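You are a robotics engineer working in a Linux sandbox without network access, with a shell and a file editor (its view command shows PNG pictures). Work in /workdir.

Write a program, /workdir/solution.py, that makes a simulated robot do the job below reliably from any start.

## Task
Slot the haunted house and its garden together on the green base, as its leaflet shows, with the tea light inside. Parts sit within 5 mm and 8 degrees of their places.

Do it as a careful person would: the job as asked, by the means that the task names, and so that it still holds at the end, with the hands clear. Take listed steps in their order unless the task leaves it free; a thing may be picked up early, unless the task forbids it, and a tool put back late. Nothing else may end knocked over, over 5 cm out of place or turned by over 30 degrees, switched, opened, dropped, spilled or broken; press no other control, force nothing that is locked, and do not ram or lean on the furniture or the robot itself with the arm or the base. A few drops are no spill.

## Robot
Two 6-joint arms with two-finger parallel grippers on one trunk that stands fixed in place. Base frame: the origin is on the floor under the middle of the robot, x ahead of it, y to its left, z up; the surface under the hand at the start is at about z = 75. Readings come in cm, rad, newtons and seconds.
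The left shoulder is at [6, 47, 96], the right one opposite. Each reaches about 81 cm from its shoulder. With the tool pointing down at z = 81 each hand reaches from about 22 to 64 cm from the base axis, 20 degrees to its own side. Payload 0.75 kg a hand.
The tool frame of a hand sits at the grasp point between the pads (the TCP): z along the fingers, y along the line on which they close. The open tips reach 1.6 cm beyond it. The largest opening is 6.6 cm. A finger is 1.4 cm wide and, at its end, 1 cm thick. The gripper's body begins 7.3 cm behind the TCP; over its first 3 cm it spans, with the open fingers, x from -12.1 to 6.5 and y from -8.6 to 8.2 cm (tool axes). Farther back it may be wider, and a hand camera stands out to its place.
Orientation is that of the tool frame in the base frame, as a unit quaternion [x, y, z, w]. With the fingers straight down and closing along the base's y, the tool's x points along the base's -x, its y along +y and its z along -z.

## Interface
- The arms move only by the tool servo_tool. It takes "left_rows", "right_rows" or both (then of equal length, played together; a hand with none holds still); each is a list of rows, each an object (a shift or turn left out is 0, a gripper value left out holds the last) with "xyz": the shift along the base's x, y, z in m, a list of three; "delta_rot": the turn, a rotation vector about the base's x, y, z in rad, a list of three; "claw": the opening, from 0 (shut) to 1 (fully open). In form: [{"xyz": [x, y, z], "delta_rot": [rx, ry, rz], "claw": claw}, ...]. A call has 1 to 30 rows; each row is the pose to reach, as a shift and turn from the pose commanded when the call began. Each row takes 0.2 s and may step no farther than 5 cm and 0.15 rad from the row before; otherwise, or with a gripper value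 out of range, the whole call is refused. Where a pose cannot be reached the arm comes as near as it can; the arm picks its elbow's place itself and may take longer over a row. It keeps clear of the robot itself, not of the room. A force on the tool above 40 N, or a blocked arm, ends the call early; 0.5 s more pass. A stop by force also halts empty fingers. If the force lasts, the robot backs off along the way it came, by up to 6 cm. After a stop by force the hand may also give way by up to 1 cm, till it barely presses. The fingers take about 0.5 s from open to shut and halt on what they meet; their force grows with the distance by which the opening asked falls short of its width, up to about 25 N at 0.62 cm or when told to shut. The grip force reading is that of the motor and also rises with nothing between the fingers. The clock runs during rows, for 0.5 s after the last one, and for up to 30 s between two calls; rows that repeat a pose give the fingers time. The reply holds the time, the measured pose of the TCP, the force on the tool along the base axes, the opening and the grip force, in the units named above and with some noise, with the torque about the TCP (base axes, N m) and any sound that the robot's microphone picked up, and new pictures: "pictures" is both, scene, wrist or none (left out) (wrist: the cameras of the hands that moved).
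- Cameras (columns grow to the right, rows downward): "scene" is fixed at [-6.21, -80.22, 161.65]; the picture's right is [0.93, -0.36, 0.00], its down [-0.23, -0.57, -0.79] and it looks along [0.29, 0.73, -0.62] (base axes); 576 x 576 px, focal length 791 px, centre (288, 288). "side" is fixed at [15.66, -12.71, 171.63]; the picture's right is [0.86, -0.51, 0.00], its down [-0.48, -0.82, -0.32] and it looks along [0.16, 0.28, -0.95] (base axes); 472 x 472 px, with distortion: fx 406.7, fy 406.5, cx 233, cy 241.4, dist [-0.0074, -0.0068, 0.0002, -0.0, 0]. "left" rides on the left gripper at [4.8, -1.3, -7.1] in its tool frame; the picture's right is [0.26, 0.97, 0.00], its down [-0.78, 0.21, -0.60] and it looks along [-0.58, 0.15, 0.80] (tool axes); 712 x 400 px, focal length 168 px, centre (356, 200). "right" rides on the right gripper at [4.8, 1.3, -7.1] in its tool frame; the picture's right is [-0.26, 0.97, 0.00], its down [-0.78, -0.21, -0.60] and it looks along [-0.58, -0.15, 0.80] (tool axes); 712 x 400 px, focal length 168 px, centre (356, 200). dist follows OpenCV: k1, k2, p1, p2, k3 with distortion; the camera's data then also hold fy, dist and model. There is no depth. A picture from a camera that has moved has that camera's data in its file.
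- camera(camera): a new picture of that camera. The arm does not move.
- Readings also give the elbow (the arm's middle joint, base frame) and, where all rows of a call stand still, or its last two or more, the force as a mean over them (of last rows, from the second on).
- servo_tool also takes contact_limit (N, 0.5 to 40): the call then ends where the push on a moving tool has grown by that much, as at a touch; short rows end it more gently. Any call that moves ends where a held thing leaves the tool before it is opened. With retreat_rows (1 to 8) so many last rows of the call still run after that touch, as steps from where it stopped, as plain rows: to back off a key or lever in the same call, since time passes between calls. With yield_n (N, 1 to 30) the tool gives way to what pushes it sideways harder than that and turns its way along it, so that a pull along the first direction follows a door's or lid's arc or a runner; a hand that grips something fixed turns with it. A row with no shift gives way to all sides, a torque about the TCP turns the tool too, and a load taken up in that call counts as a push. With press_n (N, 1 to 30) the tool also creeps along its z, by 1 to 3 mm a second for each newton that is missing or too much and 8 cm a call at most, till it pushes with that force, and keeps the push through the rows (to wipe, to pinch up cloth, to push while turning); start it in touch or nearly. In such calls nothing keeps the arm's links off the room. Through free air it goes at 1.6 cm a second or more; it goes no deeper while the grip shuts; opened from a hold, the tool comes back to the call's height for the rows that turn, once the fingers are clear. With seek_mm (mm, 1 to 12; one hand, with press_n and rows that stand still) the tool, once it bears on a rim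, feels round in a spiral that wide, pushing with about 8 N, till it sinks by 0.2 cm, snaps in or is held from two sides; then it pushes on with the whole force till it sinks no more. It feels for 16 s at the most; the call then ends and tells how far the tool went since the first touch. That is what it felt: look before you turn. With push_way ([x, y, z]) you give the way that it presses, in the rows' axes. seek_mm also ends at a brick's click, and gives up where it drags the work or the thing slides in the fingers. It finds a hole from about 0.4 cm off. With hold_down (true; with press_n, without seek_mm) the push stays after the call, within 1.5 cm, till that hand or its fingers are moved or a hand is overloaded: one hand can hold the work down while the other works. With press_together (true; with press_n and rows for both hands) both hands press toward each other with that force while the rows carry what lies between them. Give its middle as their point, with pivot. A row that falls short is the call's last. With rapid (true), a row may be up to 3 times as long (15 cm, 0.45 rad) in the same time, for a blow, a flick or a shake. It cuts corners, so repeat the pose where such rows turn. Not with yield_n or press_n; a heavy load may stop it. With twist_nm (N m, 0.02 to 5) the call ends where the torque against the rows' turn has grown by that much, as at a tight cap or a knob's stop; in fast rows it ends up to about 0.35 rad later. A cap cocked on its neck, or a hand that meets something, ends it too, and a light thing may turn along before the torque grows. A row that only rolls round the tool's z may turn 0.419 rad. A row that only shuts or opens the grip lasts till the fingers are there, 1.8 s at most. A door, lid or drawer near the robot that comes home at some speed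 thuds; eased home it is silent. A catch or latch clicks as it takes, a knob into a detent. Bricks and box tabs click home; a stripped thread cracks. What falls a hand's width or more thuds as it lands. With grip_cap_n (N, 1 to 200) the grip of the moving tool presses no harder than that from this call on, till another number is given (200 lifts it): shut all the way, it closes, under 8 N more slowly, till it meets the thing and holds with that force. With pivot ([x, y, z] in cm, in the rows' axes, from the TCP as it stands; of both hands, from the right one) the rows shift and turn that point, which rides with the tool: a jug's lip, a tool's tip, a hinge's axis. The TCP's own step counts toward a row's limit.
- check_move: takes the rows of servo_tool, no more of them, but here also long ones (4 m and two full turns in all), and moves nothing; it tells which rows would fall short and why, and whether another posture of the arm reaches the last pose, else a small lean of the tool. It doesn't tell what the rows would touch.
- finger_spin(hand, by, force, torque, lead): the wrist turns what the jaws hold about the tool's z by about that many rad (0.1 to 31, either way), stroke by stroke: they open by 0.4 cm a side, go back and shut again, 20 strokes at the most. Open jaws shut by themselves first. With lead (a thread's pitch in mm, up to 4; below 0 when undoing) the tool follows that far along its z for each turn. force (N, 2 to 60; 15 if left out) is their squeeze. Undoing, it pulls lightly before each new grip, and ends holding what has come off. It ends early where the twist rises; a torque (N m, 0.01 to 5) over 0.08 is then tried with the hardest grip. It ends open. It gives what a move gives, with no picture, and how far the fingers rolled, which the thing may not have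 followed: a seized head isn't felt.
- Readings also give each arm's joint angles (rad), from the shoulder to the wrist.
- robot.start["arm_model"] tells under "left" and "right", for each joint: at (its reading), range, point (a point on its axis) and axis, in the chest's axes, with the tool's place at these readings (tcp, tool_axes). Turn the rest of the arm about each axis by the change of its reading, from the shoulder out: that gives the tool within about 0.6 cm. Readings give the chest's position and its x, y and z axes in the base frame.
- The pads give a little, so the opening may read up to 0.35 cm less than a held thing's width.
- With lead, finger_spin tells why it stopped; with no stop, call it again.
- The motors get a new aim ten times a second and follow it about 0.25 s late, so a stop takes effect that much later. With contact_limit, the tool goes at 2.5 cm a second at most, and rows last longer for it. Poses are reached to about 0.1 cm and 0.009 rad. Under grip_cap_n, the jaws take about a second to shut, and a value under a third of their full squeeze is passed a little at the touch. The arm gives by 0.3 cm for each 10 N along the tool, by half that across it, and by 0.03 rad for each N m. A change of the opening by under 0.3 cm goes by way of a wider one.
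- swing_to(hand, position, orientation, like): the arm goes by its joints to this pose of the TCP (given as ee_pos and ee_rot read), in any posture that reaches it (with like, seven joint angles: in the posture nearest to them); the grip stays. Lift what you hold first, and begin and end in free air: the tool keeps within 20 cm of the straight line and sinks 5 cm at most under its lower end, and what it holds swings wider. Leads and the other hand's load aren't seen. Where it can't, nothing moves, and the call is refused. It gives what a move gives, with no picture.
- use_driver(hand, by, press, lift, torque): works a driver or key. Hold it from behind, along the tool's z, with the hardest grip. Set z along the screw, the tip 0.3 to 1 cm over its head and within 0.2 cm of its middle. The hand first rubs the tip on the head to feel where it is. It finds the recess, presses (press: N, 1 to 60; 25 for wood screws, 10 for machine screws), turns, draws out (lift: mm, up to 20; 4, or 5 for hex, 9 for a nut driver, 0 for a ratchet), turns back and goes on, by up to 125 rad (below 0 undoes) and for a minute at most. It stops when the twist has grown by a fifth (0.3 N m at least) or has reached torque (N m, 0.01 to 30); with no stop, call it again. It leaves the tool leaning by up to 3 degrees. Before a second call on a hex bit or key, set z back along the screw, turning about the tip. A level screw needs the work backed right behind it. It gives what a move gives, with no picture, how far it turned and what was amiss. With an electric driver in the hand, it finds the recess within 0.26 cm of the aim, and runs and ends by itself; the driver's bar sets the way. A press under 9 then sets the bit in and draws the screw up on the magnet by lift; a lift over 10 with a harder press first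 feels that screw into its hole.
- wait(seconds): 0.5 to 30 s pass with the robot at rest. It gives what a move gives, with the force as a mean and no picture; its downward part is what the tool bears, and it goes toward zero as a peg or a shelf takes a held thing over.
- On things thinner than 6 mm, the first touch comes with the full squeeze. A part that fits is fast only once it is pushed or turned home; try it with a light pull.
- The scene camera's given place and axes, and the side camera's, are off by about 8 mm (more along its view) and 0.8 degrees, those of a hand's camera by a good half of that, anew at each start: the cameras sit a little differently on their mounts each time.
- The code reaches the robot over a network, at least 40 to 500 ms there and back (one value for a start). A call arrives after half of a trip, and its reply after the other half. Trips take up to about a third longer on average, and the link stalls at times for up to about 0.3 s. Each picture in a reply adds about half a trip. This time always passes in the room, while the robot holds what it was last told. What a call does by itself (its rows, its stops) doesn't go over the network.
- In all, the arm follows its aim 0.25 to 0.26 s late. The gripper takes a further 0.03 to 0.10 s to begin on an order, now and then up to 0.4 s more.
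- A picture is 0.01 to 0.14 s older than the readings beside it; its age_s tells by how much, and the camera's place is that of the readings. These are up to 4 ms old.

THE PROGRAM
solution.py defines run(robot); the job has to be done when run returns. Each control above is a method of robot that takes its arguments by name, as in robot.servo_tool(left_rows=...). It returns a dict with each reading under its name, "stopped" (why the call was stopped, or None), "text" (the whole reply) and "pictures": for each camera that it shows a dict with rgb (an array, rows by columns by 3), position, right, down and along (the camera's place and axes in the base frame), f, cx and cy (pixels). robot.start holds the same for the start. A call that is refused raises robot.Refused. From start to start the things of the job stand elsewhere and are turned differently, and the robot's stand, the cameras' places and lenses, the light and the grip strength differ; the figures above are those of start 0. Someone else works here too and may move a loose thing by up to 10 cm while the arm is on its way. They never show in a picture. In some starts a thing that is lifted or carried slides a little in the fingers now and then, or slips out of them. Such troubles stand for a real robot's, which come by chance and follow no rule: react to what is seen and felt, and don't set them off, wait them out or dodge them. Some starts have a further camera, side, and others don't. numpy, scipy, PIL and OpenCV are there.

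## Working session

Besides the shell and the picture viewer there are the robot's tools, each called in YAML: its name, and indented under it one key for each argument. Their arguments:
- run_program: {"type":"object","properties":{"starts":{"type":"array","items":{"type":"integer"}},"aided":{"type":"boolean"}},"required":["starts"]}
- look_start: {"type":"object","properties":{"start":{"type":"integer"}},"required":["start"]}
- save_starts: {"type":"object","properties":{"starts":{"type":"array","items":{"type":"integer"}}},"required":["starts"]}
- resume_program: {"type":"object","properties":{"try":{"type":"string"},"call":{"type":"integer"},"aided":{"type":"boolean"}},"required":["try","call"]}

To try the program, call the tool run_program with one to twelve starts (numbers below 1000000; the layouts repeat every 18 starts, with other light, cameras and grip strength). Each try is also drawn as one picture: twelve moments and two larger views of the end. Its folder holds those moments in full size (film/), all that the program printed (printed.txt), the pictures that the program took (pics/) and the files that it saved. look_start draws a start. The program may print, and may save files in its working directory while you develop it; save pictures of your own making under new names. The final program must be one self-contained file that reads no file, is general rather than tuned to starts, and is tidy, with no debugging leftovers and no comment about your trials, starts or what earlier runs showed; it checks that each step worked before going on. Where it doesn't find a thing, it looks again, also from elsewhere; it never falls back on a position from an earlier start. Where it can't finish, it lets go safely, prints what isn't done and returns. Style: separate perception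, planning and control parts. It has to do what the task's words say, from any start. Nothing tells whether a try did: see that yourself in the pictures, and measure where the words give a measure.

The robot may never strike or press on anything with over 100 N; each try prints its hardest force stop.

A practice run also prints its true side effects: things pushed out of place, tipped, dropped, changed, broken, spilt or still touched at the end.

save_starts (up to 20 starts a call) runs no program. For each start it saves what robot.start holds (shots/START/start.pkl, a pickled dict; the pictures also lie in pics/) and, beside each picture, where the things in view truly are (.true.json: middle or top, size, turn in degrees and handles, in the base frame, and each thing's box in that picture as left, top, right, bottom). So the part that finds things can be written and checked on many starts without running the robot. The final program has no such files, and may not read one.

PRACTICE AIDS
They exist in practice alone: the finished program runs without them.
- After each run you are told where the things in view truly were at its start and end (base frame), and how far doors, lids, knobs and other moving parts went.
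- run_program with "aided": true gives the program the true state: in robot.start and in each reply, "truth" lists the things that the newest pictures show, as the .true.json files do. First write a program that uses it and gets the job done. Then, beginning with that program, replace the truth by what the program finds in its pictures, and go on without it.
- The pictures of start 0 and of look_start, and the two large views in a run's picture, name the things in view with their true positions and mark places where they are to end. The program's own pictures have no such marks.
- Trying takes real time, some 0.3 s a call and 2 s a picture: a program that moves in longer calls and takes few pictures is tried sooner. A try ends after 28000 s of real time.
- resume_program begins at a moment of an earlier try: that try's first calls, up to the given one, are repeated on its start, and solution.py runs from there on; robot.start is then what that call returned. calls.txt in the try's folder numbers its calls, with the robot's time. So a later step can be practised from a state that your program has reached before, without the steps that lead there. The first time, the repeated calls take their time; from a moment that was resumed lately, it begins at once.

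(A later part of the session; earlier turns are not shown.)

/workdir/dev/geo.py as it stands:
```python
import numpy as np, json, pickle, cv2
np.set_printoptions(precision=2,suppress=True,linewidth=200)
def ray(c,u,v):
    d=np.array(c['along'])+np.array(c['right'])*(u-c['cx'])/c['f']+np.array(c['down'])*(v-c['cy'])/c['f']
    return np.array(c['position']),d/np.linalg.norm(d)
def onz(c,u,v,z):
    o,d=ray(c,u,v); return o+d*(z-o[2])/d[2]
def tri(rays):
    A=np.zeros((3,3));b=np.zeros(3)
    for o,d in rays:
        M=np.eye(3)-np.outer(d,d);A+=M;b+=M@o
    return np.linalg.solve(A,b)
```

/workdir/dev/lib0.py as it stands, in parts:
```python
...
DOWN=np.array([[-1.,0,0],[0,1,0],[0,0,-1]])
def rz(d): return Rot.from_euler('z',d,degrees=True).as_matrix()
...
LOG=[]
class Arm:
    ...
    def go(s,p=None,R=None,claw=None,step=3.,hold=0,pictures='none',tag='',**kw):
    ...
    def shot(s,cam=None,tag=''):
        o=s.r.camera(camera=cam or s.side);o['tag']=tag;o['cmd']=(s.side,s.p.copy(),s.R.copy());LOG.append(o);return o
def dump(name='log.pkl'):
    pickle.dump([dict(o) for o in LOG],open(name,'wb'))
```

View /workdir/dev/a.png

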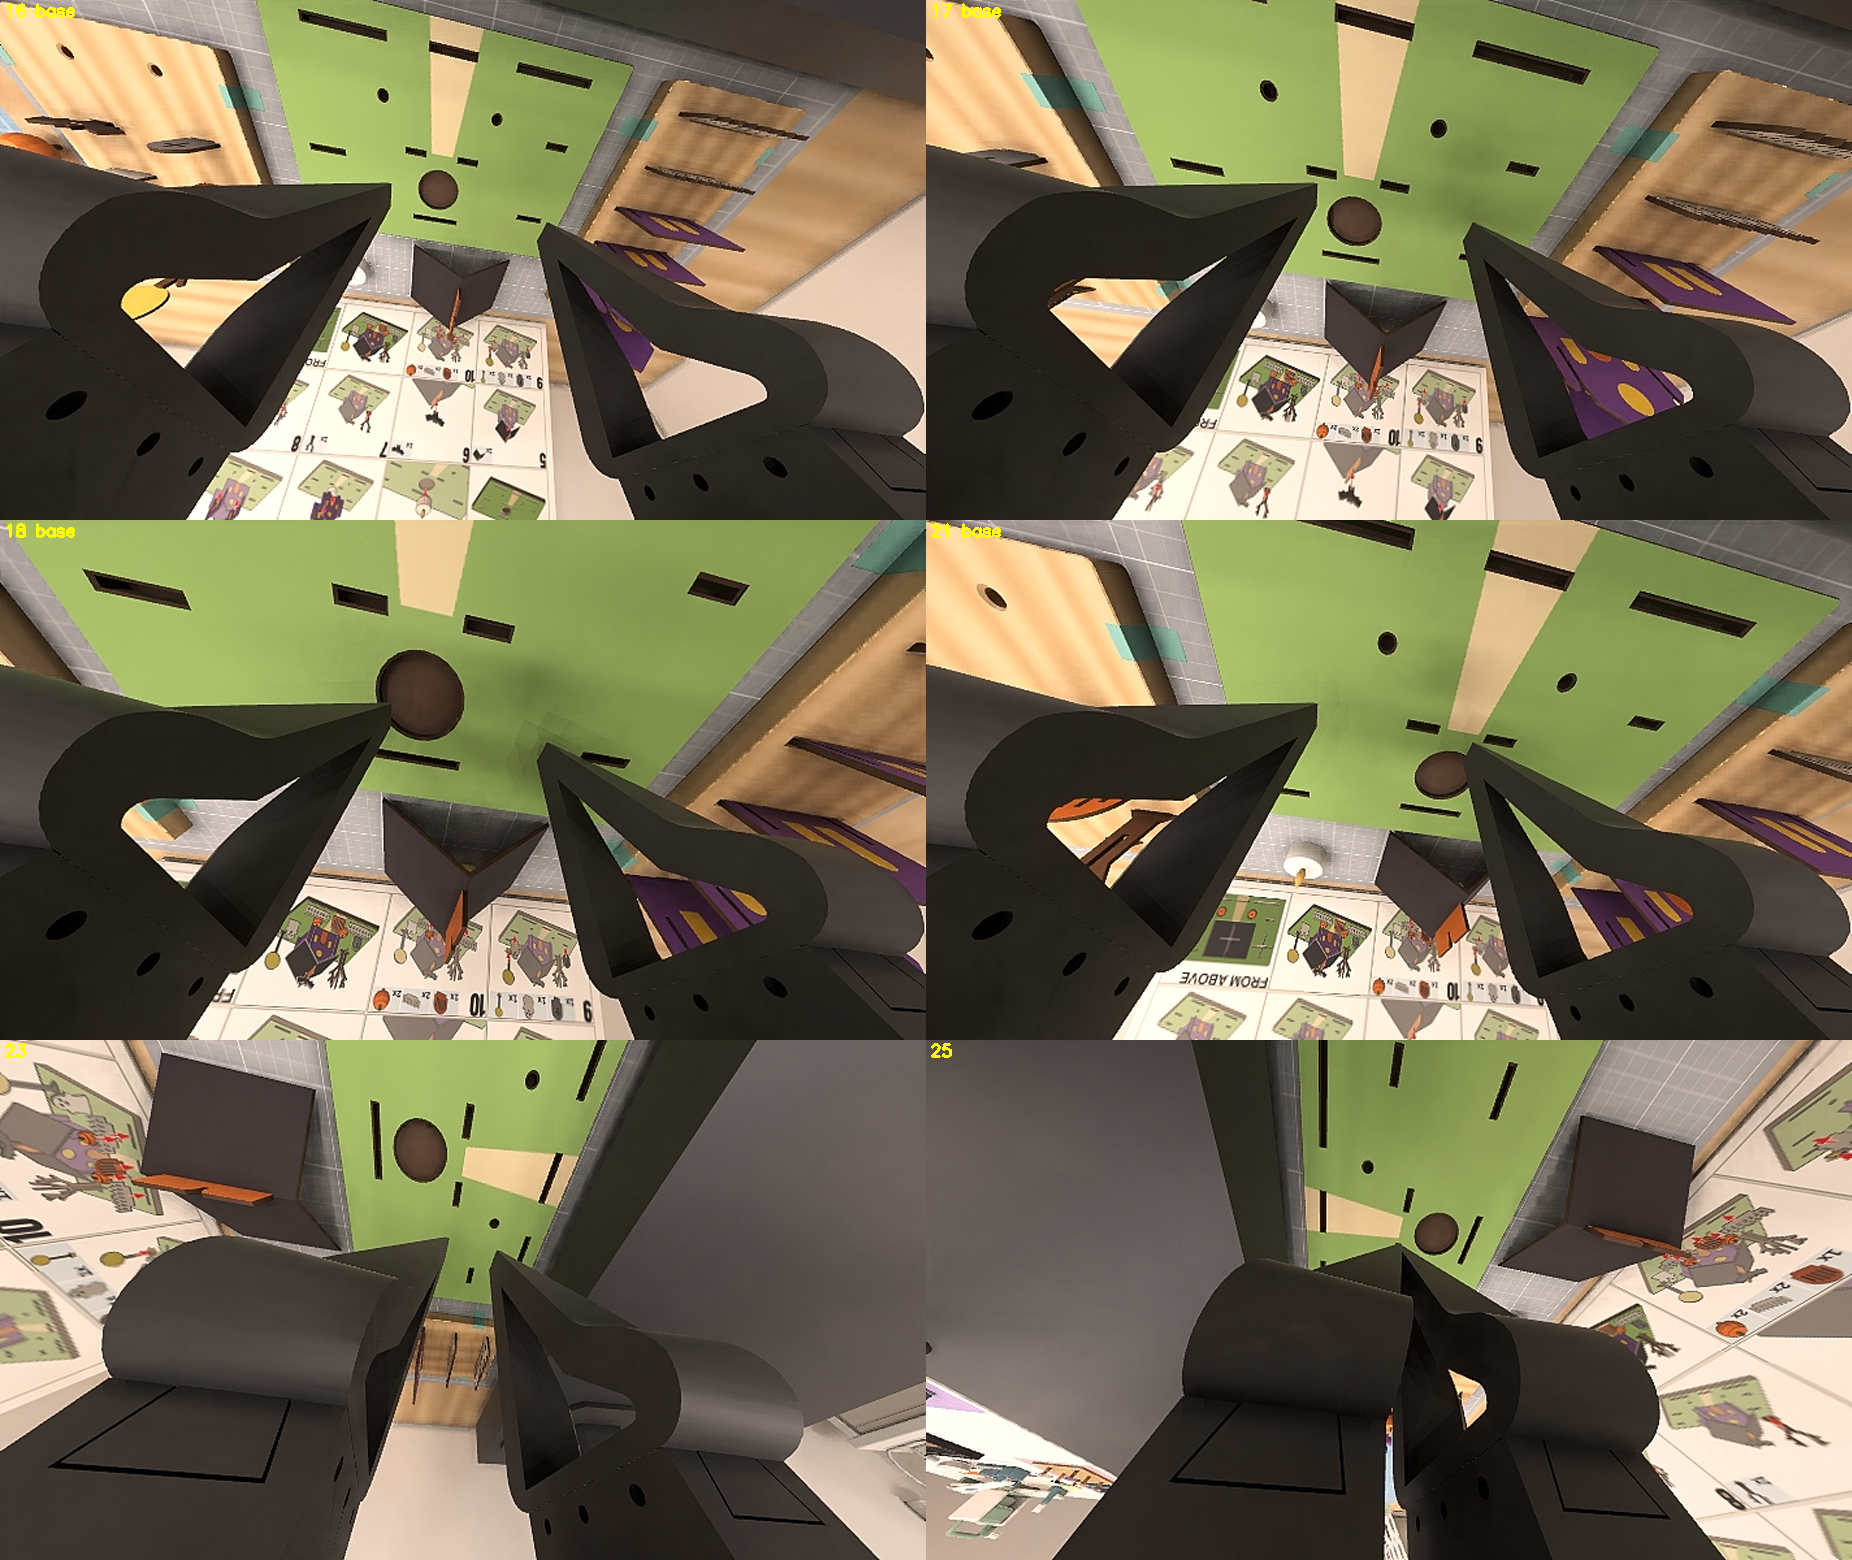

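```bash
cd /workdir; cat > dev/rect0.py <<'E'
import sys;sys.path.insert(0,'dev')
from geo import *
a=cv2.imread('shots/17/pics/000_scene.png')
src=np.float32([(372,388),(707,400),(686,750),(266,725)]);src=(src+.5)/3-.5+[100,150]
L=np.float32([(-9,13.5),(9,13.5),(9,-13.5),(-9,-13.5)])
S=40
dst=np.float32([((15-y)*S,(10-x)*S) for x,y in L])
H=cv2.getPerspectiveTransform(np.float32(src),dst)
r=cv2.warpPerspective(a,H,(30*S,20*S),flags=cv2.INTER_CUBIC)
cv2.imwrite('dev/a.png',r)
m=(r[:,:,1]<110).astype(np.uint8)
n,lab,st,ce=cv2.connectedComponentsWithStats(m)
for s,c in zip(st[1:],ce[1:]): print('x %.2f y %.2f  w %.2f len %.2f'%(10-c[1]/S,15-c[0]/S,s[3]/S,s[2]/S))
E
python3 dev/rect0.py
```

```text
x 0.93 y 14.89  w 18.45 len 0.40
x 9.02 y 7.35  w 0.23 len 3.77
x 9.02 y 11.63  w 0.12 len 0.75
x 9.05 y 10.52  w 0.12 len 1.18
x 9.01 y 3.76  w 0.20 len 3.30
x 8.98 y 0.29  w 0.17 len 3.12
x 8.96 y -3.21  w 0.15 len 2.62
x 8.95 y -6.11  w 0.17 len 2.98
x 8.97 y 12.80  w 0.03 len 0.23
x 8.93 y -9.26  w 0.15 len 2.45
x 8.91 y -11.92  w 0.15 len 2.20
x 0.13 y -14.27  w 18.00 len 1.75
x 6.30 y -10.30  w 0.57 len 2.27
x 6.15 y 0.02  w 0.57 len 4.65
x 2.94 y 0.02  w 4.00 len 3.92
x 4.28 y 10.09  w 0.55 len 2.62
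x 0.90 y -10.34  w 0.55 len 3.12
x -0.28 y 2.45  w 0.55 len 1.90
x -0.28 y -2.38  w 0.57 len 1.90
x -2.86 y 10.13  w 0.57 len 1.93
x -3.99 y 4.29  w 0.85 len 0.80
x -4.02 y -5.22  w 0.88 len 0.85
x -6.32 y 14.06  w 0.15 len 0.20
x -6.77 y 14.05  w 0.07 len 0.07
x -7.53 y 7.97  w 0.60 len 5.95
x -7.55 y 0.07  w 0.57 len 3.60
x -7.58 y -7.84  w 0.60 len 5.97
x -9.60 y 12.55  w 1.07 len 6.00
```

View /workdir/dev/a.png

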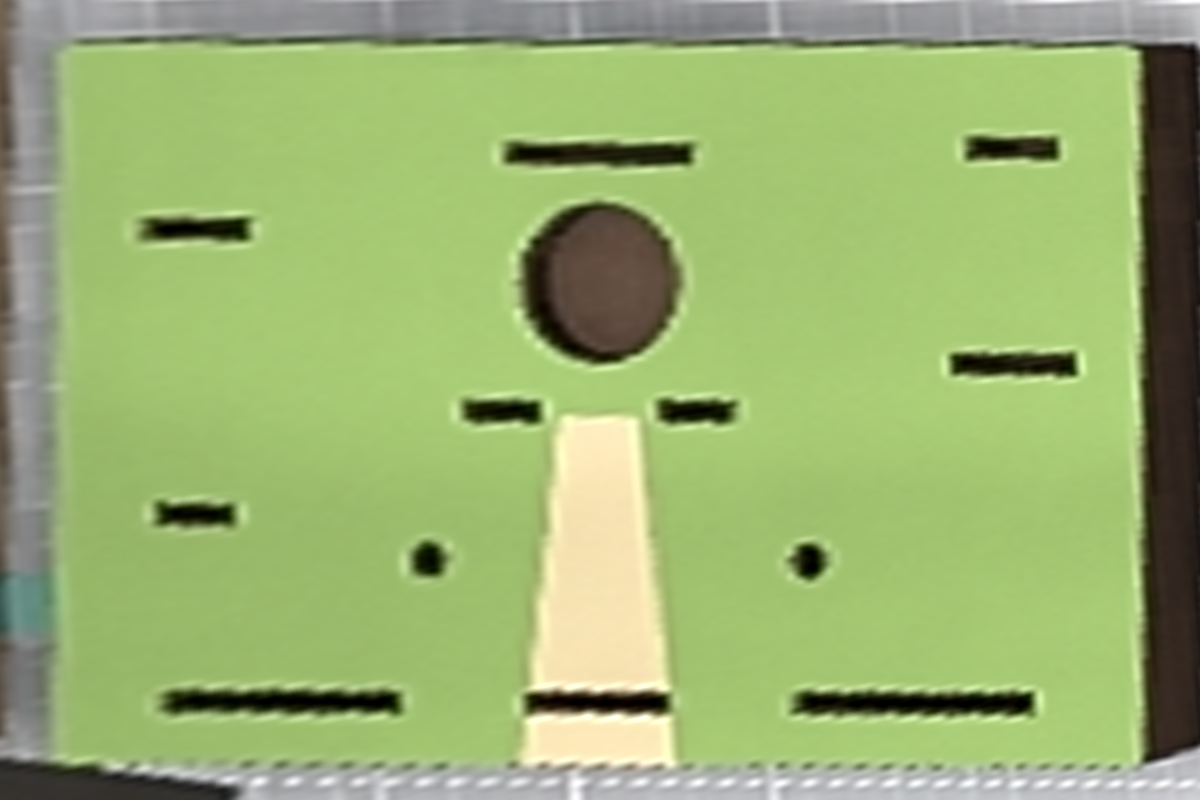

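```bash
cd /workdir; cat > dev/ba0.py <<'E'
import sys;sys.path.insert(0,'dev')
from geo import *
from scipy.optimize import least_squares
from scipy.spatial.transform import Rotation as Rot
from scipy.ndimage import map_coordinates, gaussian_filter
log=pickle.load(open('runs/003_start6/log.pkl','rb'))
idx=[15,16,17,18,19,20,21,23,25]
slots=np.array([[6.3,-10.3,2.3],[6.15,0,4.65],[4.28,10.1,2.6],[.9,-10.34,3.1],[-.28,2.42,1.9],[-.28,-2.42,1.9],[-2.86,10.13,1.9],[-7.55,7.9,5.95],[-7.55,0,3.6],[-7.55,-7.9,5.95]])
g0=np.r_[slots.ravel(),.57, 2.94,0,2.0,-4,4.29,.42,-4,-5.22,.42, -.4,1.0,1.9, 9]
def model(g):
    P=[];N=[]
    def seg(a,b,n,m=.12,st=.25):
        a=np.array(a,float);b=np.array(b,float);L=np.linalg.norm(b-a);k=n[2]
        for t in np.linspace(m/L,1-m/L,k): P.append(a+(b-a)*t);N.append(n[:2])
    w=g[30]/2
    for i in range(10):
        x,y,l=g[3*i:3*i+3];l/=2;k=int(slots[i,2]*3)
        seg((x+w,y-l),(x+w,y+l),(1,0,k),.2);seg((x-w,y-l),(x-w,y+l),(-1,0,k),.2)
        seg((x-w,y+l),(x+w,y+l),(0,1,2),.22);seg((x-w,y-l),(x+w,y-l),(0,-1,2),.22)
    for i in range(3):
        x,y,r=g[31+3*i:34+3*i]
        for a in np.linspace(0,2*np.pi,32 if i==0 else 8,endpoint=False): P.append((x+r*np.cos(a),y+r*np.sin(a)));N.append((np.cos(a),np.sin(a)))
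    xe,a,b,X=g[40:44]
    seg((xe,-a),(xe,a),(1,0,4),.2)
    for s in(1,-1):
        seg((xe,s*a),(-9,s*b),(.1,s,20),.3);seg((s*X,-13.5),(s*X,13.5),(-s,0,40),.4);seg((-9,s*13.5),(9,s*13.5),(0,-s,30),.4)
    P=np.array(P);N=np.array(N,float);N/=np.linalg.norm(N,axis=1)[:,None]
    return np.c_[P,np.zeros(len(P))],np.c_[N,np.zeros(len(P))]
org=np.array([28.4,16.5,76.5])
cams=[log[i-1]['pictures']['left'] for i in idx]
def proj(c,x,P):
    R=np.c_[c['right'],c['down'],c['along']];R=Rot.from_rotvec(x[3:]).as_matrix()@Rot.from_matrix(R).as_matrix()
    q=(P+org-c['position']-x[:3])@R
    return q[:,:2]/np.maximum(q[:,2:],.1)*c['f']+[c['cx']-.5,c['cy']-.5]
def green(c):
    r=c['rgb'].astype(float);return (r[...,1]-r[...,0])*2+ (r[...,1]-r[...,2])*.5
def measure(c,x,g,rad):
    P,N=model(g);u=proj(c,x,P);T=np.cross(N,[0,0,1]);t=proj(c,x,P+.01*T)-u;n=np.c_[t[:,1],-t[:,0]];n/=np.linalg.norm(n,axis=1)[:,None]+1e-9
    n*=np.sign(((proj(c,x,P+.01*N)-u)*n).sum(1))[:,None]
    s=np.arange(-rad-2,rad+2.01,.25);U=u[:,None]+s[None,:,None]*n[:,None]
    pr=np.stack([map_coordinates(c['rgb'][...,k].astype(float),[U[...,1],U[...,0]],order=1) for k in range(3)],-1)
    from scipy.ndimage import gaussian_filter1d
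    gr=gaussian_filter1d(pr,2.5,axis=1,order=1);m=np.linalg.norm(gr,axis=2)*4
    G=(pr[...,1]>pr[...,0]+4)&(pr[...,1]>pr[...,2]+30)
    ok=np.roll(G,-8,1)&~np.roll(G,5,1);m2=m*ok;m2[:,:8]=0;m2[:,-8:]=0
    k=(m2*np.exp(-.5*(s/rad)**2)).argmax(1).clip(1,len(s)-2);r=np.arange(len(k))
    a,b,cc=m[r,k-1],m[r,k],m[r,k+1];d=s[k]+.25*.5*(a-cc)/np.minimum(a-2*b+cc,-1e-6)
    good=(m2[r,k]>12)&(b>=a)&(b>=cc)&(u[:,0]>3)&(u[:,0]<708)&(u[:,1]>3)&(u[:,1]<396)
    return good,u+d[:,None]*n,n
X=np.zeros((len(cams),6));g=g0.copy()
for i,c in enumerate(cams):
    if i: X[i]=X[i-1]
    best=None
    inits=[X[i].copy(),np.zeros(6)]+[np.random.randn(6)*[.4,.4,.4,.03,.03,.03] for _ in range(12)]
    for x in inits:
        for rad in (16,12,8,5,3,2):
            good,m,n=measure(c,x,g,rad);P,_=model(g)
            x=least_squares(lambda x:np.r_[((proj(c,x,P)-m)*n).sum(1)[good],x[:3]/1,x[3:]/.06],x,loss='cauchy',f_scale=rad/4).x
        sc=(np.abs(((proj(c,x,P)-m)*n).sum(1)[good])<.7).sum()
        if best is None or sc>best[0]:best=(sc,x)
    X[i]=best[1];print(idx[i],best[0])
for it in range(3):
    M=[measure(c,x,g,2) for c,x in zip(cams,X)]
    def f(z):
        P,_=model(z[:44]);return np.concatenate([((proj(c,x,P)-m)*n).sum(1)[good] for c,x,(good,m,n) in zip(cams,z[44:].reshape(-1,6),M)])
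    r=least_squares(f,np.r_[g,X.ravel()],loss='cauchy',f_scale=.3);g=r.x[:44];X=r.x[44:].reshape(-1,6);print(np.median(abs(r.fun)),len(r.fun))
np.set_printoptions(precision=3)
print(g[:30].reshape(-1,3),g[30:])
for i,c,x in zip(idx,cams,X):
    R=np.c_[c['right'],c['down'],c['along']]
    print(i,x[:3],np.degrees(x[3:]),'cam axes',np.degrees(R.T@x[3:]),log[i-1]['left_joint angles'])
pickle.dump((g,X),open('dev/ba0.pkl','wb'))
E
time python3 dev/ba0.py
```

```text
15 240
16 308
17 236
18 156
19 241
20 125
21 215
23 209
25 203
0.1157903167442145 2028
0.10717692864830722 2196
0.10313858599743947 2209
[[   6.449  -10.359    2.376]
 [   6.235    0.001    4.746]
 [   4.321   10.048    2.742]
 [   1.009  -10.356    3.147]
 [  -0.2      2.41     1.945]
 [  -0.2     -2.412    1.945]
 [  -2.817   10.048    1.949]
 [  -7.442    7.839    5.975]
 [-239.097 -468.326 -179.707]
 [  -7.436   -7.839    5.979]] [ 0.579  3.013  0.     2.028 -3.926  4.223  0.46  -3.921 -5.232  0.459 -0.334  0.973  1.906  8.983]
15 [0.536 0.472 0.041] [-1.677  0.325 -4.894] cam axes [ 0.691 -4.16   3.015] [0.799, 0.211, 0.0, 1.529, -0.005, 1.41, 0.796]
16 [0.335 0.38  0.025] [-1.445  0.271 -4.481] cam axes [ 0.574 -3.745  2.809] [0.909, 0.113, 0.0, 1.936, -0.003, 1.103, 0.904]
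17 [0.488 0.567 0.052] [-1.223  0.11  -4.296] cam axes [ 0.447 -3.505  2.734] [0.911, 0.239, 0.0, 2.049, -0.003, 0.846, 0.911]
18 [0.504 0.578 0.026] [-1.406  0.038 -4.084] cam axes [ 0.354 -3.522  2.476] [0.82, 0.415, 0.0, 1.946, -0.005, 0.787, 0.82]
19 [0.438 0.591 0.034] [-1.144  0.213 -4.029] cam axes [ 0.454 -3.262  2.596] [1.009, 0.309, 0.0, 2.15, -0.007, 0.693, 1.009]
20 [ 0.47   0.626 -0.028] [-1.224 -0.165 -3.903] cam axes [ 0.127 -3.313  2.401] [0.761, 0.216, 0.0, 2.3, -0.005, 0.63, 0.761]
21 [0.539 0.584 0.041] [-1.147  0.226 -4.34 ] cam axes [ 0.496 -3.438  2.852] [1.012, 0.433, 0.0, 1.827, -0.005, 0.887, 1.014]
23 [-0.417  0.67   0.165] [-0.694  0.406 -4.42 ] cam axes [ 0.601 -2.309  3.807] [0.92, 0.145, 0.0, 1.962, -0.019, 1.063, 2.494]
25 [ 0.194 -0.301 -0.091] [-1.57   0.846 -4.384] cam axes [-1.201 -3.571  2.865] [0.909, 0.141, 0.0, 1.969, 0.017, 1.054, -0.67]
real	0m21.812s
user	0m25.413s
sys	0m0.568s
```

```bash
cd /workdir; cat >> dev/lib0.py <<'E'
J6=[0,1,3,4,5,6]
class Kin:
    def __init__(s,m,chest):
        s.at=np.array(m['at'])[J6];s.pt=np.array(m['point'])[J6]+chest;s.ax=np.array(m['axis'])[J6];s.ax/=np.linalg.norm(s.ax,axis=1)[:,None]
        s.p0=np.array(m['tcp'])+chest;s.R0=Rot.from_matrix(np.array(m['tool_axes']).T).as_matrix();s.rng=np.array(m['range'])[J6]
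    def fk(s,q,jac=False):
        R=np.eye(3);t=np.zeros(3);A=[];P=[]
        for j in range(6):
            A.append(R@s.ax[j]);P.append(R@s.pt[j]+t)
            Rj=Rot.from_rotvec(s.ax[j]*(q[j]-s.at[j])).as_matrix();t=t+R@(s.pt[j]-Rj@s.pt[j]);R=R@Rj
        p=R@s.p0+t;Rt=R@s.R0
        if jac:
            A=np.array(A);return p,Rt,np.r_[np.cross(A,p-np.array(P)).T,A.T]
        return p,Rt
    def ik(s,p,R,q):
        q=np.array(q,float)
        for _ in range(60):
            pp,RR,J=s.fk(q,True);e=np.r_[p-pp,20*Rot.from_matrix(R@RR.T).as_rotvec()];J[3:]*=20
            d=np.linalg.solve(J.T@J+.05*np.eye(6),J.T@e);q+=d*min(1,.3/max(abs(d).max(),1e-9))
            if np.linalg.norm(e)<1e-4:break
        return q
def joints(o,side): return np.array(o[side+'_joint angles'])[J6]
E
cat > dev/e2.py <<'E'
def run(robot):
    LOG.append(dict(robot.start,tag='start'))
    L=Arm(robot,'left');R=Arm(robot,'right');L.R=DOWN;R.R=DOWN
    K=Kin(robot.start['arm_model']['left'],np.array([0,0,96.]))
    R.go([30,-30,105],DOWN)
    L.go([30,20,100],rz(-90)@DOWN,claw=0.1)
    o=L.go([33,16,88],pictures='wrist',hold=2,tag='h')
    q0=K.ik(L.p,L.R,joints(o,'left'))
    def to(q,**k):
        o=L.go(*K.fk(q),**k);o['qc']=q.copy();return o
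    sg=np.array([1,1,1,1,1,1.])
    for k in list(range(1,9))+list(range(7,-9,-1))+list(range(-7,3)):
        to(q0+sg*k*.003,pictures='wrist',tag='tri')
    for _ in range(2):
        o=robot.wait(seconds=3);o['qc']=q0+sg*.006;o['tag']='wait';LOG.append(o)
        o=L.shot(tag='waitshot');o['qc']=q0+sg*.006
    rng=np.random.default_rng(0)
    for k in range(6):
        q=q0+rng.normal(size=6)*.006
        rows=[]
        amps=[.022,-.022,-.019,.016,.016,-.013,-.013,.01,.01,-.008,-.008,.006,.006,-.004,-.004,.002,.002,0] if k%2 else [.02,.02,-.016,-.016,.012,.012,-.008,-.008,.004,.004,0]
        for a in amps:
            p,Rm=K.fk(q+a);rows.append(dict(xyz=list((p-L.p)/100),delta_rot=list(Rot.from_matrix(Rm@L.R.T).as_rotvec())))
        o=robot.servo_tool(left_rows=rows,pictures='wrist');L.p,L.R=K.fk(q);o['qc']=q;o['tag']='dith';o['cmd']=('left',L.p,L.R);LOG.append(o)
    L.go([33,16,92],rz(-90)@DOWN)
    for z in (89,87,86,85.5,85,84.5,84):
        o=L.go([33,16,z],pictures='wrist',tag='desc');o['qc']=K.ik(L.p,L.R,q0)
    L.go([30,35,105],DOWN)
    c=robot.start['pictures']['scene'];rt,dn,al=c['right'],c['down'],c['along']
    p=c['position']+al*72+dn*7
    print(p)
    for yaw,cl in ((0,1),(0,0),(90,0),(90,1),(45,0.2)):
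        M=np.c_[-rt,np.cross(dn,-rt),dn];M=Rot.from_matrix(M).as_matrix()@rz(yaw)
        R.go(p,M,claw=cl,hold=5,pictures='scene',tag='grip')
    dump()
E
cat dev/lib0.py dev/e2.py > solution.py
```

```text
(no output)
```

run_program:
  starts: [13]
  aided: true

```text
start 13: the program ran to its end; ended at 92 s after 61 calls; force stops 0; side effects: none; picture: runs/004_start13/film.png
truly, at the start (base frame, cm): slotted lawn base middle [31.8, 18.9, 75.7], turned -88.0 degrees; rear house wall middle [47.5, 39.5, 81.2], turned -90.0 degrees; door house wall middle [43.3, 39.5, 81.2], turned -90.0 degrees; short house wall middle [39.1, 39.5, 78.8], turned -90.0 degrees; short house wall middle [34.9, 39.5, 78.8], turned -90.0 degrees; plywood bat middle [35.8, -12.8, 77.2], turned -90.0 degrees; forked tree middle [44.2, -4.8, 80.9], turned -90.0 degrees; tall tree middle [44.2, -13.4, 80.9], turned -90.0 degrees; plywood moon middle [48.4, -9.0, 81.5], turned -90.0 degrees; plywood ghost middle [40.0, -13.0, 78.8], turned -90.0 degrees; plywood gravestone middle [35.8, -4.8, 77.9], turned -90.0 degrees; picket fence middle [30.7, 39.5, 77.4], turned -90.0 degrees; picket fence middle [26.5, 39.5, 77.4], turned -90.0 degrees; garden gate middle [40.0, -4.8, 78.3], turned -90.0 degrees; wooden pumpkin middle [27.1, -1.8, 76.8], turned 121.0 degrees; wooden pumpkin middle [26.5, -13.3, 76.8], turned -136.0 degrees
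truly, at the end (base frame, cm): slotted lawn base middle [31.8, 18.9, 75.7], turned -88.0 degrees; rear house wall middle [47.5, 39.5, 81.2], turned -90.0 degrees; door house wall middle [43.3, 39.5, 81.2], turned -90.0 degrees; short house wall middle [39.1, 39.5, 78.8], turned -90.0 degrees; short house wall middle [34.9, 39.5, 78.8], turned -90.0 degrees; plywood bat middle [35.8, -12.8, 77.2], turned -90.0 degrees; forked tree middle [44.2, -4.8, 80.9], turned -90.0 degrees; tall tree middle [44.2, -13.4, 80.9], turned -90.0 degrees; plywood moon middle [48.4, -9.0, 81.5], turned -90.0 degrees; plywood ghost middle [40.0, -13.0, 78.8], turned -90.0 degrees; plywood gravestone middle [35.8, -4.8, 77.9], turned -90.0 degrees; picket fence middle [30.7, 39.5, 77.4], turned -90.0 degrees; picket fence middle [26.5, 39.5, 77.4], turned -90.0 degrees; garden gate middle [40.0, -4.8, 78.3], turned -90.0 degrees; wooden pumpkin middle [27.1, -1.8, 76.8], turned 121.0 degrees; wooden pumpkin middle [26.5, -13.3, 76.8], turned -136.0 degrees
 -0.9, -0.5] gap 0.71 0.1 
33 tri left t 34.0 cmd [33.765 15.929 88.614] err [-0.055  0.151  0.376] [1.021 0.713 0.096] F [0.2, 0.0, -0.4] gap 0.71 0.1 
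34 tri left t 34.8 cmd [33.511 15.951 88.408] err [ 0.049 -0.121  0.452] [0.573 0.583 0.332] F [0.5, -2.1, 1.8] gap 0.71 0.0 
35 tri left t 35.6 cmd [33.256 15.975 88.203] err [ 0.124 -0.015  0.697] [0.37  0.371 0.085] F [2.5, -0.2, 2.2] gap 0.71 0.0 
36 tri left t 36.4 cmd [33. 16. 88.] err [ 0.04 -0.06  0.71] [0.405 0.405 0.162] F [-0.8, 1.1, 0.6] gap 0.71 0.1 
37 tri left t 37.4 cmd [32.744 16.027 87.799] err [-0.064  0.033  0.561] [0.438 0.441 0.239] F [-1.1, 0.9, 0.8] gap 0.71 0.1 
38 tri left t 38.2 cmd [32.488 16.057 87.601] err [-0.068  0.023  0.759] [ 0.466  0.479 -0.009] F [0.3, 0.0, 1.7] gap 0.71 0.1 
49  left t 68.6 cmd [33. 16. 92.] err [-0.07  0.2  -0.36] [1.702 1.702 0.486] F [0.0, 0.3, -2.0] gap 0.71 0.0 
50 desc left t 69.4 cmd [33. 16. 89.] err [ 0.07 -0.2   1.01] [0.486 0.486 0.486] F [0.3, -0.3, 2.2] gap 0.71 0.0 
51 desc left t 70.2 cmd [33. 16. 87.] err [ 0.24 -0.28  1.  ] [0.486 0.486 0.486] F [0.3, 0.0, 1.4] gap 0.71 0.2 
52 desc left t 71.0 cmd [33. 16. 86.] err [ 0.13 -0.35  0.98] [0.486 0.486 0.486] F [1.1, 0.1, 2.3] gap 0.71 0.1 
53 desc left t 71.8 cmd [33.  16.  85.5] err [ 0.19 -0.32  0.97] [0.486 0.486 0.486] F [0.0, -0.4, 2.4] gap 0.71 0.0 
54 desc left t 72.7 cmd [33. 16. 85.] err [ 0.22 -0.32  0.93] [0.324 0.324 0.405] F [1.2, 0.1, 1.9] gap 0.71 0.2 
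55 desc left t 73.5 cmd [33.  16.  84.5] err [ 0.23 -0.21  0.98] [0.324 0.486 0.486] F [0.9, -0.4, 2.9] gap 0.71 0.0 
56 desc left t 74.3 cmd [33. 16. 84.] err [ 0.16 -0.29  0.95] [0.324 0.486 0.486] F [0.6, -0.5, 1.2] gap 0.71 0.1 
57  left t 77.3 cmd [ 30.  35. 105.] err [-0.29 -0.39  0.32] [ 0.687  1.49  -0.687] F [0.3, 1.1, -1.9] gap 0.71 0.0 
[ 39.01  -34.664 107.137]
58 grip right t 79.9 cmd [ 39.01  -34.664 107.137] err [-0.11  -0.036  0.763] [-0.176  1.255 -0.226] F [-4.0, -2.1, -2.7] gap 6.59 0.0 
59 grip right t 82.1 cmd [ 39.01  -34.664 107.137] err [-0.06  -0.056  0.803] [-0.282  1.204  0.023] F [-3.3, -3.1, -1.9] gap 0.0 25.5 
60 grip right t 86.1 cmd [ 39.01  -34.664 107.137] err [0.15  0.154 0.903] [-0.303  0.945  0.418] F [1.8, 0.1, 1.1] gap 0.0 25.1 
61 grip right t 88.3 cmd [ 39.01  -34.664 107.137] err [0.09  0.144 0.723] [-0.332  1.014  0.656] F [1.1, 0.7, 1.0] gap 6.61 0.1 
62 grip right t 92.1 cmd [ 39.01  -34.664 107.137] err [0.09  0.224 1.043] [-0.37   1.285  0.434] F [-2.9, -1.4, -3.2] gap 1.29 0.1
```

```bash
cd /workdir; ls runs
```

```text
002_start17
003_start6
004_start13
```

```bash
cd /workdir; cat > dev/lawn0.py <<'E'
import sys;sys.path.insert(0,'dev')
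from geo import *
from scipy.optimize import least_squares
from scipy.spatial.transform import Rotation as Rot
from scipy.ndimage import map_coordinates, gaussian_filter1d
slots=np.array([[6.4,-10.3,2.35],[6.2,0,4.73],[4.3,10.0,2.73],[1.0,-10.3,3.13],[-.2,2.4,1.93],[-.2,-2.4,1.93],[-2.8,10.0,1.93],[-7.4,7.8,5.93],[-7.4,-7.8,5.93]])
def model():
    P=[];N=[]
    def seg(a,b,n,m=.12):
        a=np.array(a,float);b=np.array(b,float);L=np.linalg.norm(b-a);k=n[2]
        for t in np.linspace(m/L,1-m/L,k): P.append(a+(b-a)*t);N.append(n[:2])
    w=.575/2
    for x,y,l in slots:
        k=int(l*4);l=l/2
        seg((x+w,y-l),(x+w,y+l),(1,0,k),.2);seg((x-w,y-l),(x-w,y+l),(-1,0,k),.2)
        seg((x-w,y+l),(x+w,y+l),(0,1,2),.22);seg((x-w,y-l),(x+w,y-l),(0,-1,2),.22)
    for i,(x,y,r) in enumerate([(3,0,2.02),(-3.9,4.2,.455),(-3.9,-5.2,.455)]):
        for a in np.linspace(0,2*np.pi,40 if i==0 else 10,endpoint=False): P.append((x+r*np.cos(a),y+r*np.sin(a)));N.append((np.cos(a),np.sin(a)))
    for s in(1,-1):
        seg((s*8.95,-13.5),(s*8.95,13.5),(-s,0,30),.4);seg((-9,s*13.45),(9,s*13.45),(0,-s,20),.4)
    P=np.array(P);N=np.array(N,float)
    return np.c_[P,np.zeros(len(P))],np.c_[N,np.zeros(len(P))]
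P0,N0=model()
def campose(c,x):
    R=np.c_[c['right'],c['down'],c['along']];return c['position']+x[:3],Rot.from_rotvec(x[3:]).as_matrix()@Rot.from_matrix(R).as_matrix()
def proj(c,x,P):
    p,R=campose(c,x);q=(P-p)@R
    return q[:,:2]/np.maximum(q[:,2:],.1)*c['f']+[c['cx']-.5,c['cy']-.5]
def measure(c,x,P,N,rad):
    u=proj(c,x,P);T=np.cross(N,[0,0,1]);t=proj(c,x,P+.01*T)-u;n=np.c_[t[:,1],-t[:,0]];n/=np.linalg.norm(n,axis=1)[:,None]+1e-9
    n*=np.sign(((proj(c,x,P+.01*N)-u)*n).sum(1))[:,None]
    s=np.arange(-rad-2,rad+2.01,.25);U=(u[:,None]+s[None,:,None]*n[:,None]).clip(-10,2000).astype(np.float32)
    pr=cv2.remap(c['rgb'].astype(np.float32),U[...,0],U[...,1],cv2.INTER_LINEAR)
    gr=gaussian_filter1d(pr,2.5,axis=1,order=1);m=np.linalg.norm(gr,axis=2)*4
    G=(pr[...,1]>pr[...,0]+4)&(pr[...,1]>pr[...,2]+30)
    ok=np.roll(G,-8,1)&~np.roll(G,5,1);m2=m*ok;m2[:,:8]=0;m2[:,-8:]=0
    k=(m2*np.exp(-.5*(s/rad)**2)).argmax(1).clip(1,len(s)-2);r=np.arange(len(k))
    a,b,cc=m[r,k-1],m[r,k],m[r,k+1];d=s[k]+.25*.5*(a-cc)/np.minimum(a-2*b+cc,-1e-6)
    good=(m2[r,k]>12)&(b>=a)&(b>=cc)&(u[:,0]>3)&(u[:,0]<708)&(u[:,1]>3)&(u[:,1]<396)
    return good,u+d[:,None]*n,n
def locate(c,org,yaw,x0=None,tries=12):
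    Rz=Rot.from_euler('z',yaw,degrees=True).as_matrix();P=P0@Rz.T+org;N=N0@Rz.T;best=None
    inits=([x0] if x0 is not None else [])+[np.zeros(6)]+[np.random.randn(6)*[.4,.4,.4,.03,.03,.03] for _ in range(tries)]
    for x in inits:
        for rad in (16,12,8,5,3,2,2):
            good,m,n=measure(c,x,P,N,rad)
            x=least_squares(lambda x:np.r_[((proj(c,x,P)-m)*n).sum(1)[good],x[:3]/3,x[3:]/.2],x,loss='cauchy',f_scale=rad/4).x
        sc=(np.abs(((proj(c,x,P)-m)*n).sum(1)[good])<.7).sum()
        if best is None or sc>best[0]:best=(sc,x)
        if sc>150 and sc>.9*good.sum():break
    return best
E
cat > dev/an2.py <<'E'
from lawn0 import *
from lib0 import *
log=pickle.load(open('runs/004_start13/log.pkl','rb'))
K=Kin(log[0]['arm_model']['left'],np.array([0,0,96.]))
x=None;ref=None
np.set_printoptions(precision=1,suppress=True,linewidth=220,formatter={'float':lambda v:'%5.1f'%v})
out=[]
for i,o in enumerate(log):
    if 'qc' not in o: continue
    q=joints(o,'left')
    if ref is None: q0=o['qc']-.003
    s=f"{i:2d} {o['tag']:5s} c{(o['qc']-q0)*1e3} m{(q-q0)*1e3}"
    if 'left' in (o.get('pictures') or {}):
        c=o['pictures']['left'];sc,x=locate(c,np.array([31.8,18.9,76.5]),2,x)
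        p,R=campose(c,x)
        if ref is None:
            pm,Rm=K.fk(q);ref=(Rm.T@(c['position']-pm),Rm.T@campose(c,x*0)[1]);off=None
        Rt=R@ref[1].T;pt=p-Rt@ref[0];qt=K.ik(pt,Rt,q)
        if off is None: off=qt-q;print(off*1e3)
        s+=f" t{(qt-off-q0)*1e3} {sc} tcp-cmd{(pt-K.fk(o['qc'])[0])*10}"
        out.append((o['qc'],q,qt,pt))
    print(s)
pickle.dump(out,open('dev/an2.pkl','wb'))
E
cd /workdir; PYTHONPATH=dev python3 dev/an2.py
```

```text
Traceback (most recent call last):
  File "/workdir/dev/an2.py", line 1, in <module>
    from lawn0 import *
  File "/workdir/dev/lawn0.py", line 2, in <module>
    from geo import *
  File "/workdir/dev/geo.py", line 1, in <module>
    import numpy as np, json, pickle, cv2
ModuleNotFoundError: No module named 'cv2'
```

```bash
cd /workdir; echo $PYTHONPATH; python3 dev/an2.py
```

```text
[-29.2 -27.1  21.2  55.0  -2.4 -60.3]
 4 tri   c[  3.0   3.0   3.0   3.0   3.0   3.0] m[ -6.3   2.8  -1.9   3.6  22.9  -1.9] t[ -6.3   2.8  -1.9   3.6  22.9  -1.9] 125 tcp-cmd[ -0.1   8.9   7.2]
 5 tri   c[  6.0   6.0   6.0   6.0   6.0   6.0] m[ -4.3   3.8  -1.9   7.6  22.9   0.1] t[ -2.2  11.1  -9.1   4.6  30.0   1.1] 125 tcp-cmd[  1.3   7.0   7.7]
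 6 tri   c[  9.0   9.0   9.0   9.0   9.0   9.0] m[  2.7   7.8  -1.9   7.6  26.9   7.1] t[ 12.0  24.8 -20.9  -8.5  43.3  24.5] 119 tcp-cmd[  1.5   4.2   7.1]
 7 tri   c[ 12.0  12.0  12.0  12.0  12.0  12.0] m[ 11.7  14.8   2.1  12.6  43.9  12.1] t[ 17.4  25.4 -10.7   2.8  55.0  18.5] 133 tcp-cmd[ -3.1   5.4   6.5]
 8 tri   c[ 15.0  15.0  15.0  15.0  15.0  15.0] m[ 12.7  16.8   2.1  14.6  40.9  15.1] t[ 19.8  25.5  -9.6   5.6  50.4  20.1] 133 tcp-cmd[ -1.2   3.8   8.1]
 9 tri   c[ 18.0  18.0  18.0  18.0  18.0  18.0] m[ 16.7  16.8   2.1  17.6  47.9  17.1] t[ 20.4  31.4 -15.3  11.0  64.5  20.0] 126 tcp-cmd[ -0.5   3.5   9.3]
10 tri   c[ 21.0  21.0  21.0  21.0  21.0  21.0] m[ 19.7  17.8   5.1  19.6  47.9  28.1] t[ 23.4  29.3  -7.8  14.4  59.6  28.7] 125 tcp-cmd[ -0.2   3.1  10.1]
11 tri   c[ 24.0  24.0  24.0  24.0  24.0  24.0] m[ 25.7  19.8   7.1  21.6  48.9  33.1] t[ 23.5  40.8 -19.6  22.1  75.4  28.9] 122 tcp-cmd[  1.3   1.6  10.6]
12 tri   c[ 21.0  21.0  21.0  21.0  21.0  21.0] m[ 25.7  23.8   7.1  21.6  52.9  31.1] t[ 28.2  37.9  -8.9  17.7  68.2  32.7] 114 tcp-cmd[ -3.5   3.0   7.2]
13 tri   c[ 18.0  18.0  18.0  18.0  18.0  18.0] m[ 25.7  23.8   7.1  21.6  43.9  29.1] t[ 30.5  36.5  -6.4  13.9  56.1  34.5] 121 tcp-cmd[ -5.1   2.1   5.0]
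14 tri   c[ 15.0  15.0  15.0  15.0  15.0  15.0] m[ 25.7  23.8   7.1  19.6  45.9  29.1] t[ 28.0  42.0 -15.1  15.6  67.7  34.6] 116 tcp-cmd[ -7.0   2.6   3.3]
15 tri   c[ 12.0  12.0  12.0  12.0  12.0  12.0] m[ 25.7  23.8   5.1  10.6  41.9  24.1] t[ 37.2  31.7   2.1  -6.7  41.5  43.0] 128 tcp-cmd[ -9.3   3.4   0.6]
16 tri   c[  9.0   9.0   9.0   9.0   9.0   9.0] m[ 18.7  23.8  -1.9  12.6  41.9  17.1] t[ 24.9  36.4 -15.0   3.9  54.8  22.6] 132 tcp-cmd[ -7.6   3.3   1.3]
17 tri   c[  6.0   6.0   6.0   6.0   6.0   6.0] m[ 18.7  23.8  -2.9   9.6  38.9  17.1] t[ 24.9  34.7 -15.1   0.6  49.3  21.8] 127 tcp-cmd[ -8.9   3.0  -0.1]
18 tri   c[  3.0   3.0   3.0   3.0   3.0   3.0] m[ 16.7  23.8  -9.9   5.6  38.9  15.1] t[ 21.5  34.6 -22.0  -1.8  50.3  18.6] 131 tcp-cmd[ -8.7   2.9  -0.4]
19 tri   c[  0.0   0.0   0.0  -0.0   0.0   0.0] m[  9.7  23.8  -9.9   3.6  31.9   7.1] t[ 14.0  30.0 -17.0  -1.6  38.4   9.3] 130 tcp-cmd[ -8.3   4.3  -1.9]
20 tri   c[ -3.0  -3.0  -3.0  -3.0  -3.0  -3.0] m[  7.7  21.8 -13.9   3.6  31.9   1.1] t[ 10.1  29.3 -22.3   0.6  39.7   4.1] 120 tcp-cmd[ -8.8   4.1  -2.3]
21 tri   c[ -6.0  -6.0  -6.0  -6.0  -6.0  -6.0] m[  4.7  17.8 -16.9  -1.4  27.9   0.1] t[  7.7  28.4 -29.3  -4.7  39.8   5.0] 125 tcp-cmd[ -8.3   3.8  -2.2]
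22 tri   c[ -9.0  -9.0  -9.0  -9.0  -9.0  -9.0] m[  2.7  12.8 -20.9  -6.4  22.9   0.1] t[ -0.6  27.5 -41.4  -1.2  44.1  -5.3] 118 tcp-cmd[ -6.5   3.3  -0.8]
23 tri   c[-12.0 -12.0 -12.0 -12.0 -12.0 -12.0] m[ -1.3  12.8 -27.9  -6.4  27.9  -3.9] t[  3.3  32.5 -54.5 -14.1  53.4   6.7] 126 tcp-cmd[ -7.1   2.4  -1.5]
24 tri   c[-15.0 -15.0 -15.0 -15.0 -15.0 -15.0] m[ -2.3   5.8 -27.9 -13.4  15.9  -6.9] t[  0.0  14.2 -37.5 -16.9  26.3  -6.1] 127 tcp-cmd[ -7.5   3.2  -0.6]
25 tri   c[-18.0 -18.0 -18.0 -18.0 -18.0 -18.0] m[ -6.3   3.8 -29.9 -13.4  17.9  -8.9] t[ -0.4  18.1 -46.2 -20.6  36.1  -3.0] 121 tcp-cmd[ -9.0   3.4  -2.1]
26 tri   c[-21.0 -21.0 -21.0 -21.0 -21.0 -21.0] m[ -8.3   0.8 -29.9 -15.4  12.9 -12.9] t[ -4.1  11.9 -42.1 -20.4  24.9 -10.9] 127 tcp-cmd[ -9.5   3.6  -2.7]
27 tri   c[-24.0 -24.0 -24.0 -24.0 -24.0 -24.0] m[ -9.3  -3.2 -32.9 -20.4   3.9 -13.9] t[ -9.0   7.5 -45.2 -21.7  15.8 -15.3] 119 tcp-cmd[ -8.2   3.0  -2.2]
28 tri   c[-21.0 -21.0 -21.0 -21.0 -21.0 -21.0] m[-11.3  -3.2 -32.9 -20.4   5.9 -13.9] t[ -7.4  15.1 -56.3 -24.6  28.2 -12.5] 119 tcp-cmd[ -5.3   2.2  -0.3]
29 tri   c[-18.0 -18.0 -18.0 -18.0 -18.0 -18.0] m[-11.3  -3.2 -32.9 -15.4   5.9 -12.9] t[ -6.1   8.5 -46.6 -21.3  18.7 -11.7] 132 tcp-cmd[ -4.2   2.0   2.1]
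30 tri   c[-15.0 -15.0 -15.0 -15.0 -15.0 -15.0] m[-11.3  -3.2 -32.9 -15.4   8.9  -8.9] t[ -7.5   4.9 -42.5 -19.7  18.4  -4.9] 114 tcp-cmd[ -2.2   2.8   4.6]
31 tri   c[-12.0 -12.0 -12.0 -12.0 -12.0 -12.0] m[-11.3  -3.2 -32.9 -13.4  19.9  -8.9] t[ -6.3   6.7 -44.1 -19.2  30.8  -3.4] 117 tcp-cmd[ -1.5   3.7   6.3]
32 tri   c[ -9.0  -9.0  -9.0  -9.0  -9.0  -9.0] m[ -6.3  -3.2 -30.9 -11.4  29.9  -5.9] t[ -3.6   3.2 -37.7 -15.1  35.6  -2.5] 116 tcp-cmd[ -2.3   4.3   8.1]
33 tri   c[ -6.0  -6.0  -6.0  -6.0  -6.0  -6.0] m[ -6.3  -3.2 -30.9  -2.4  29.9  -5.9] t[  0.7   4.7 -38.4 -13.2  37.0   1.5] 114 tcp-cmd[ -1.4   2.8   9.8]
34 tri   c[ -3.0  -3.0  -3.0  -3.0  -3.0  -3.0] m[ -6.3  -3.2 -27.9  -1.4  29.9  -5.9] t[ -0.3  13.3 -47.3  -8.8  50.4   4.2] 122 tcp-cmd[  0.7   2.4  10.8]
35 tri   c[  0.0   0.0   0.0  -0.0   0.0   0.0] m[ -1.3  -3.2 -22.9   2.6  34.9   0.1] t[  0.5  18.0 -50.5  -1.9  63.7   6.7] 120 tcp-cmd[  0.7   2.5  11.8]
36 tri   c[  3.0   3.0   3.0   3.0   3.0   3.0] m[  0.7  -1.2 -15.9   5.6  34.9   1.1] t[  6.3   7.7 -24.5  -1.9  44.2   7.9] 117 tcp-cmd[ -1.2   3.8  11.1]
37 tri   c[  6.0   6.0   6.0   6.0   6.0   6.0] m[  7.7   2.8 -15.9   5.6  41.9   8.1] t[ 10.9   5.0 -16.8   0.7  44.7  12.9] 124 tcp-cmd[ -2.1   3.8  12.2]
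38 wait  c[  6.0   6.0   6.0   6.0   6.0   6.0] m[  7.7   3.8 -13.9   5.6  41.9   8.1]Traceback (most recent call last):
  File "/workdir/dev/an2.py", line 10, in <module>
    q=joints(o,'left')
  File "/workdir/dev/lib0.py", line 57, in joints
    def joints(o,side): return np.array(o[side+'_joint angles'])[J6]
                                        ~^^^^^^^^^^^^^^^^^^^^^^
KeyError: 'left_joint angles'
```

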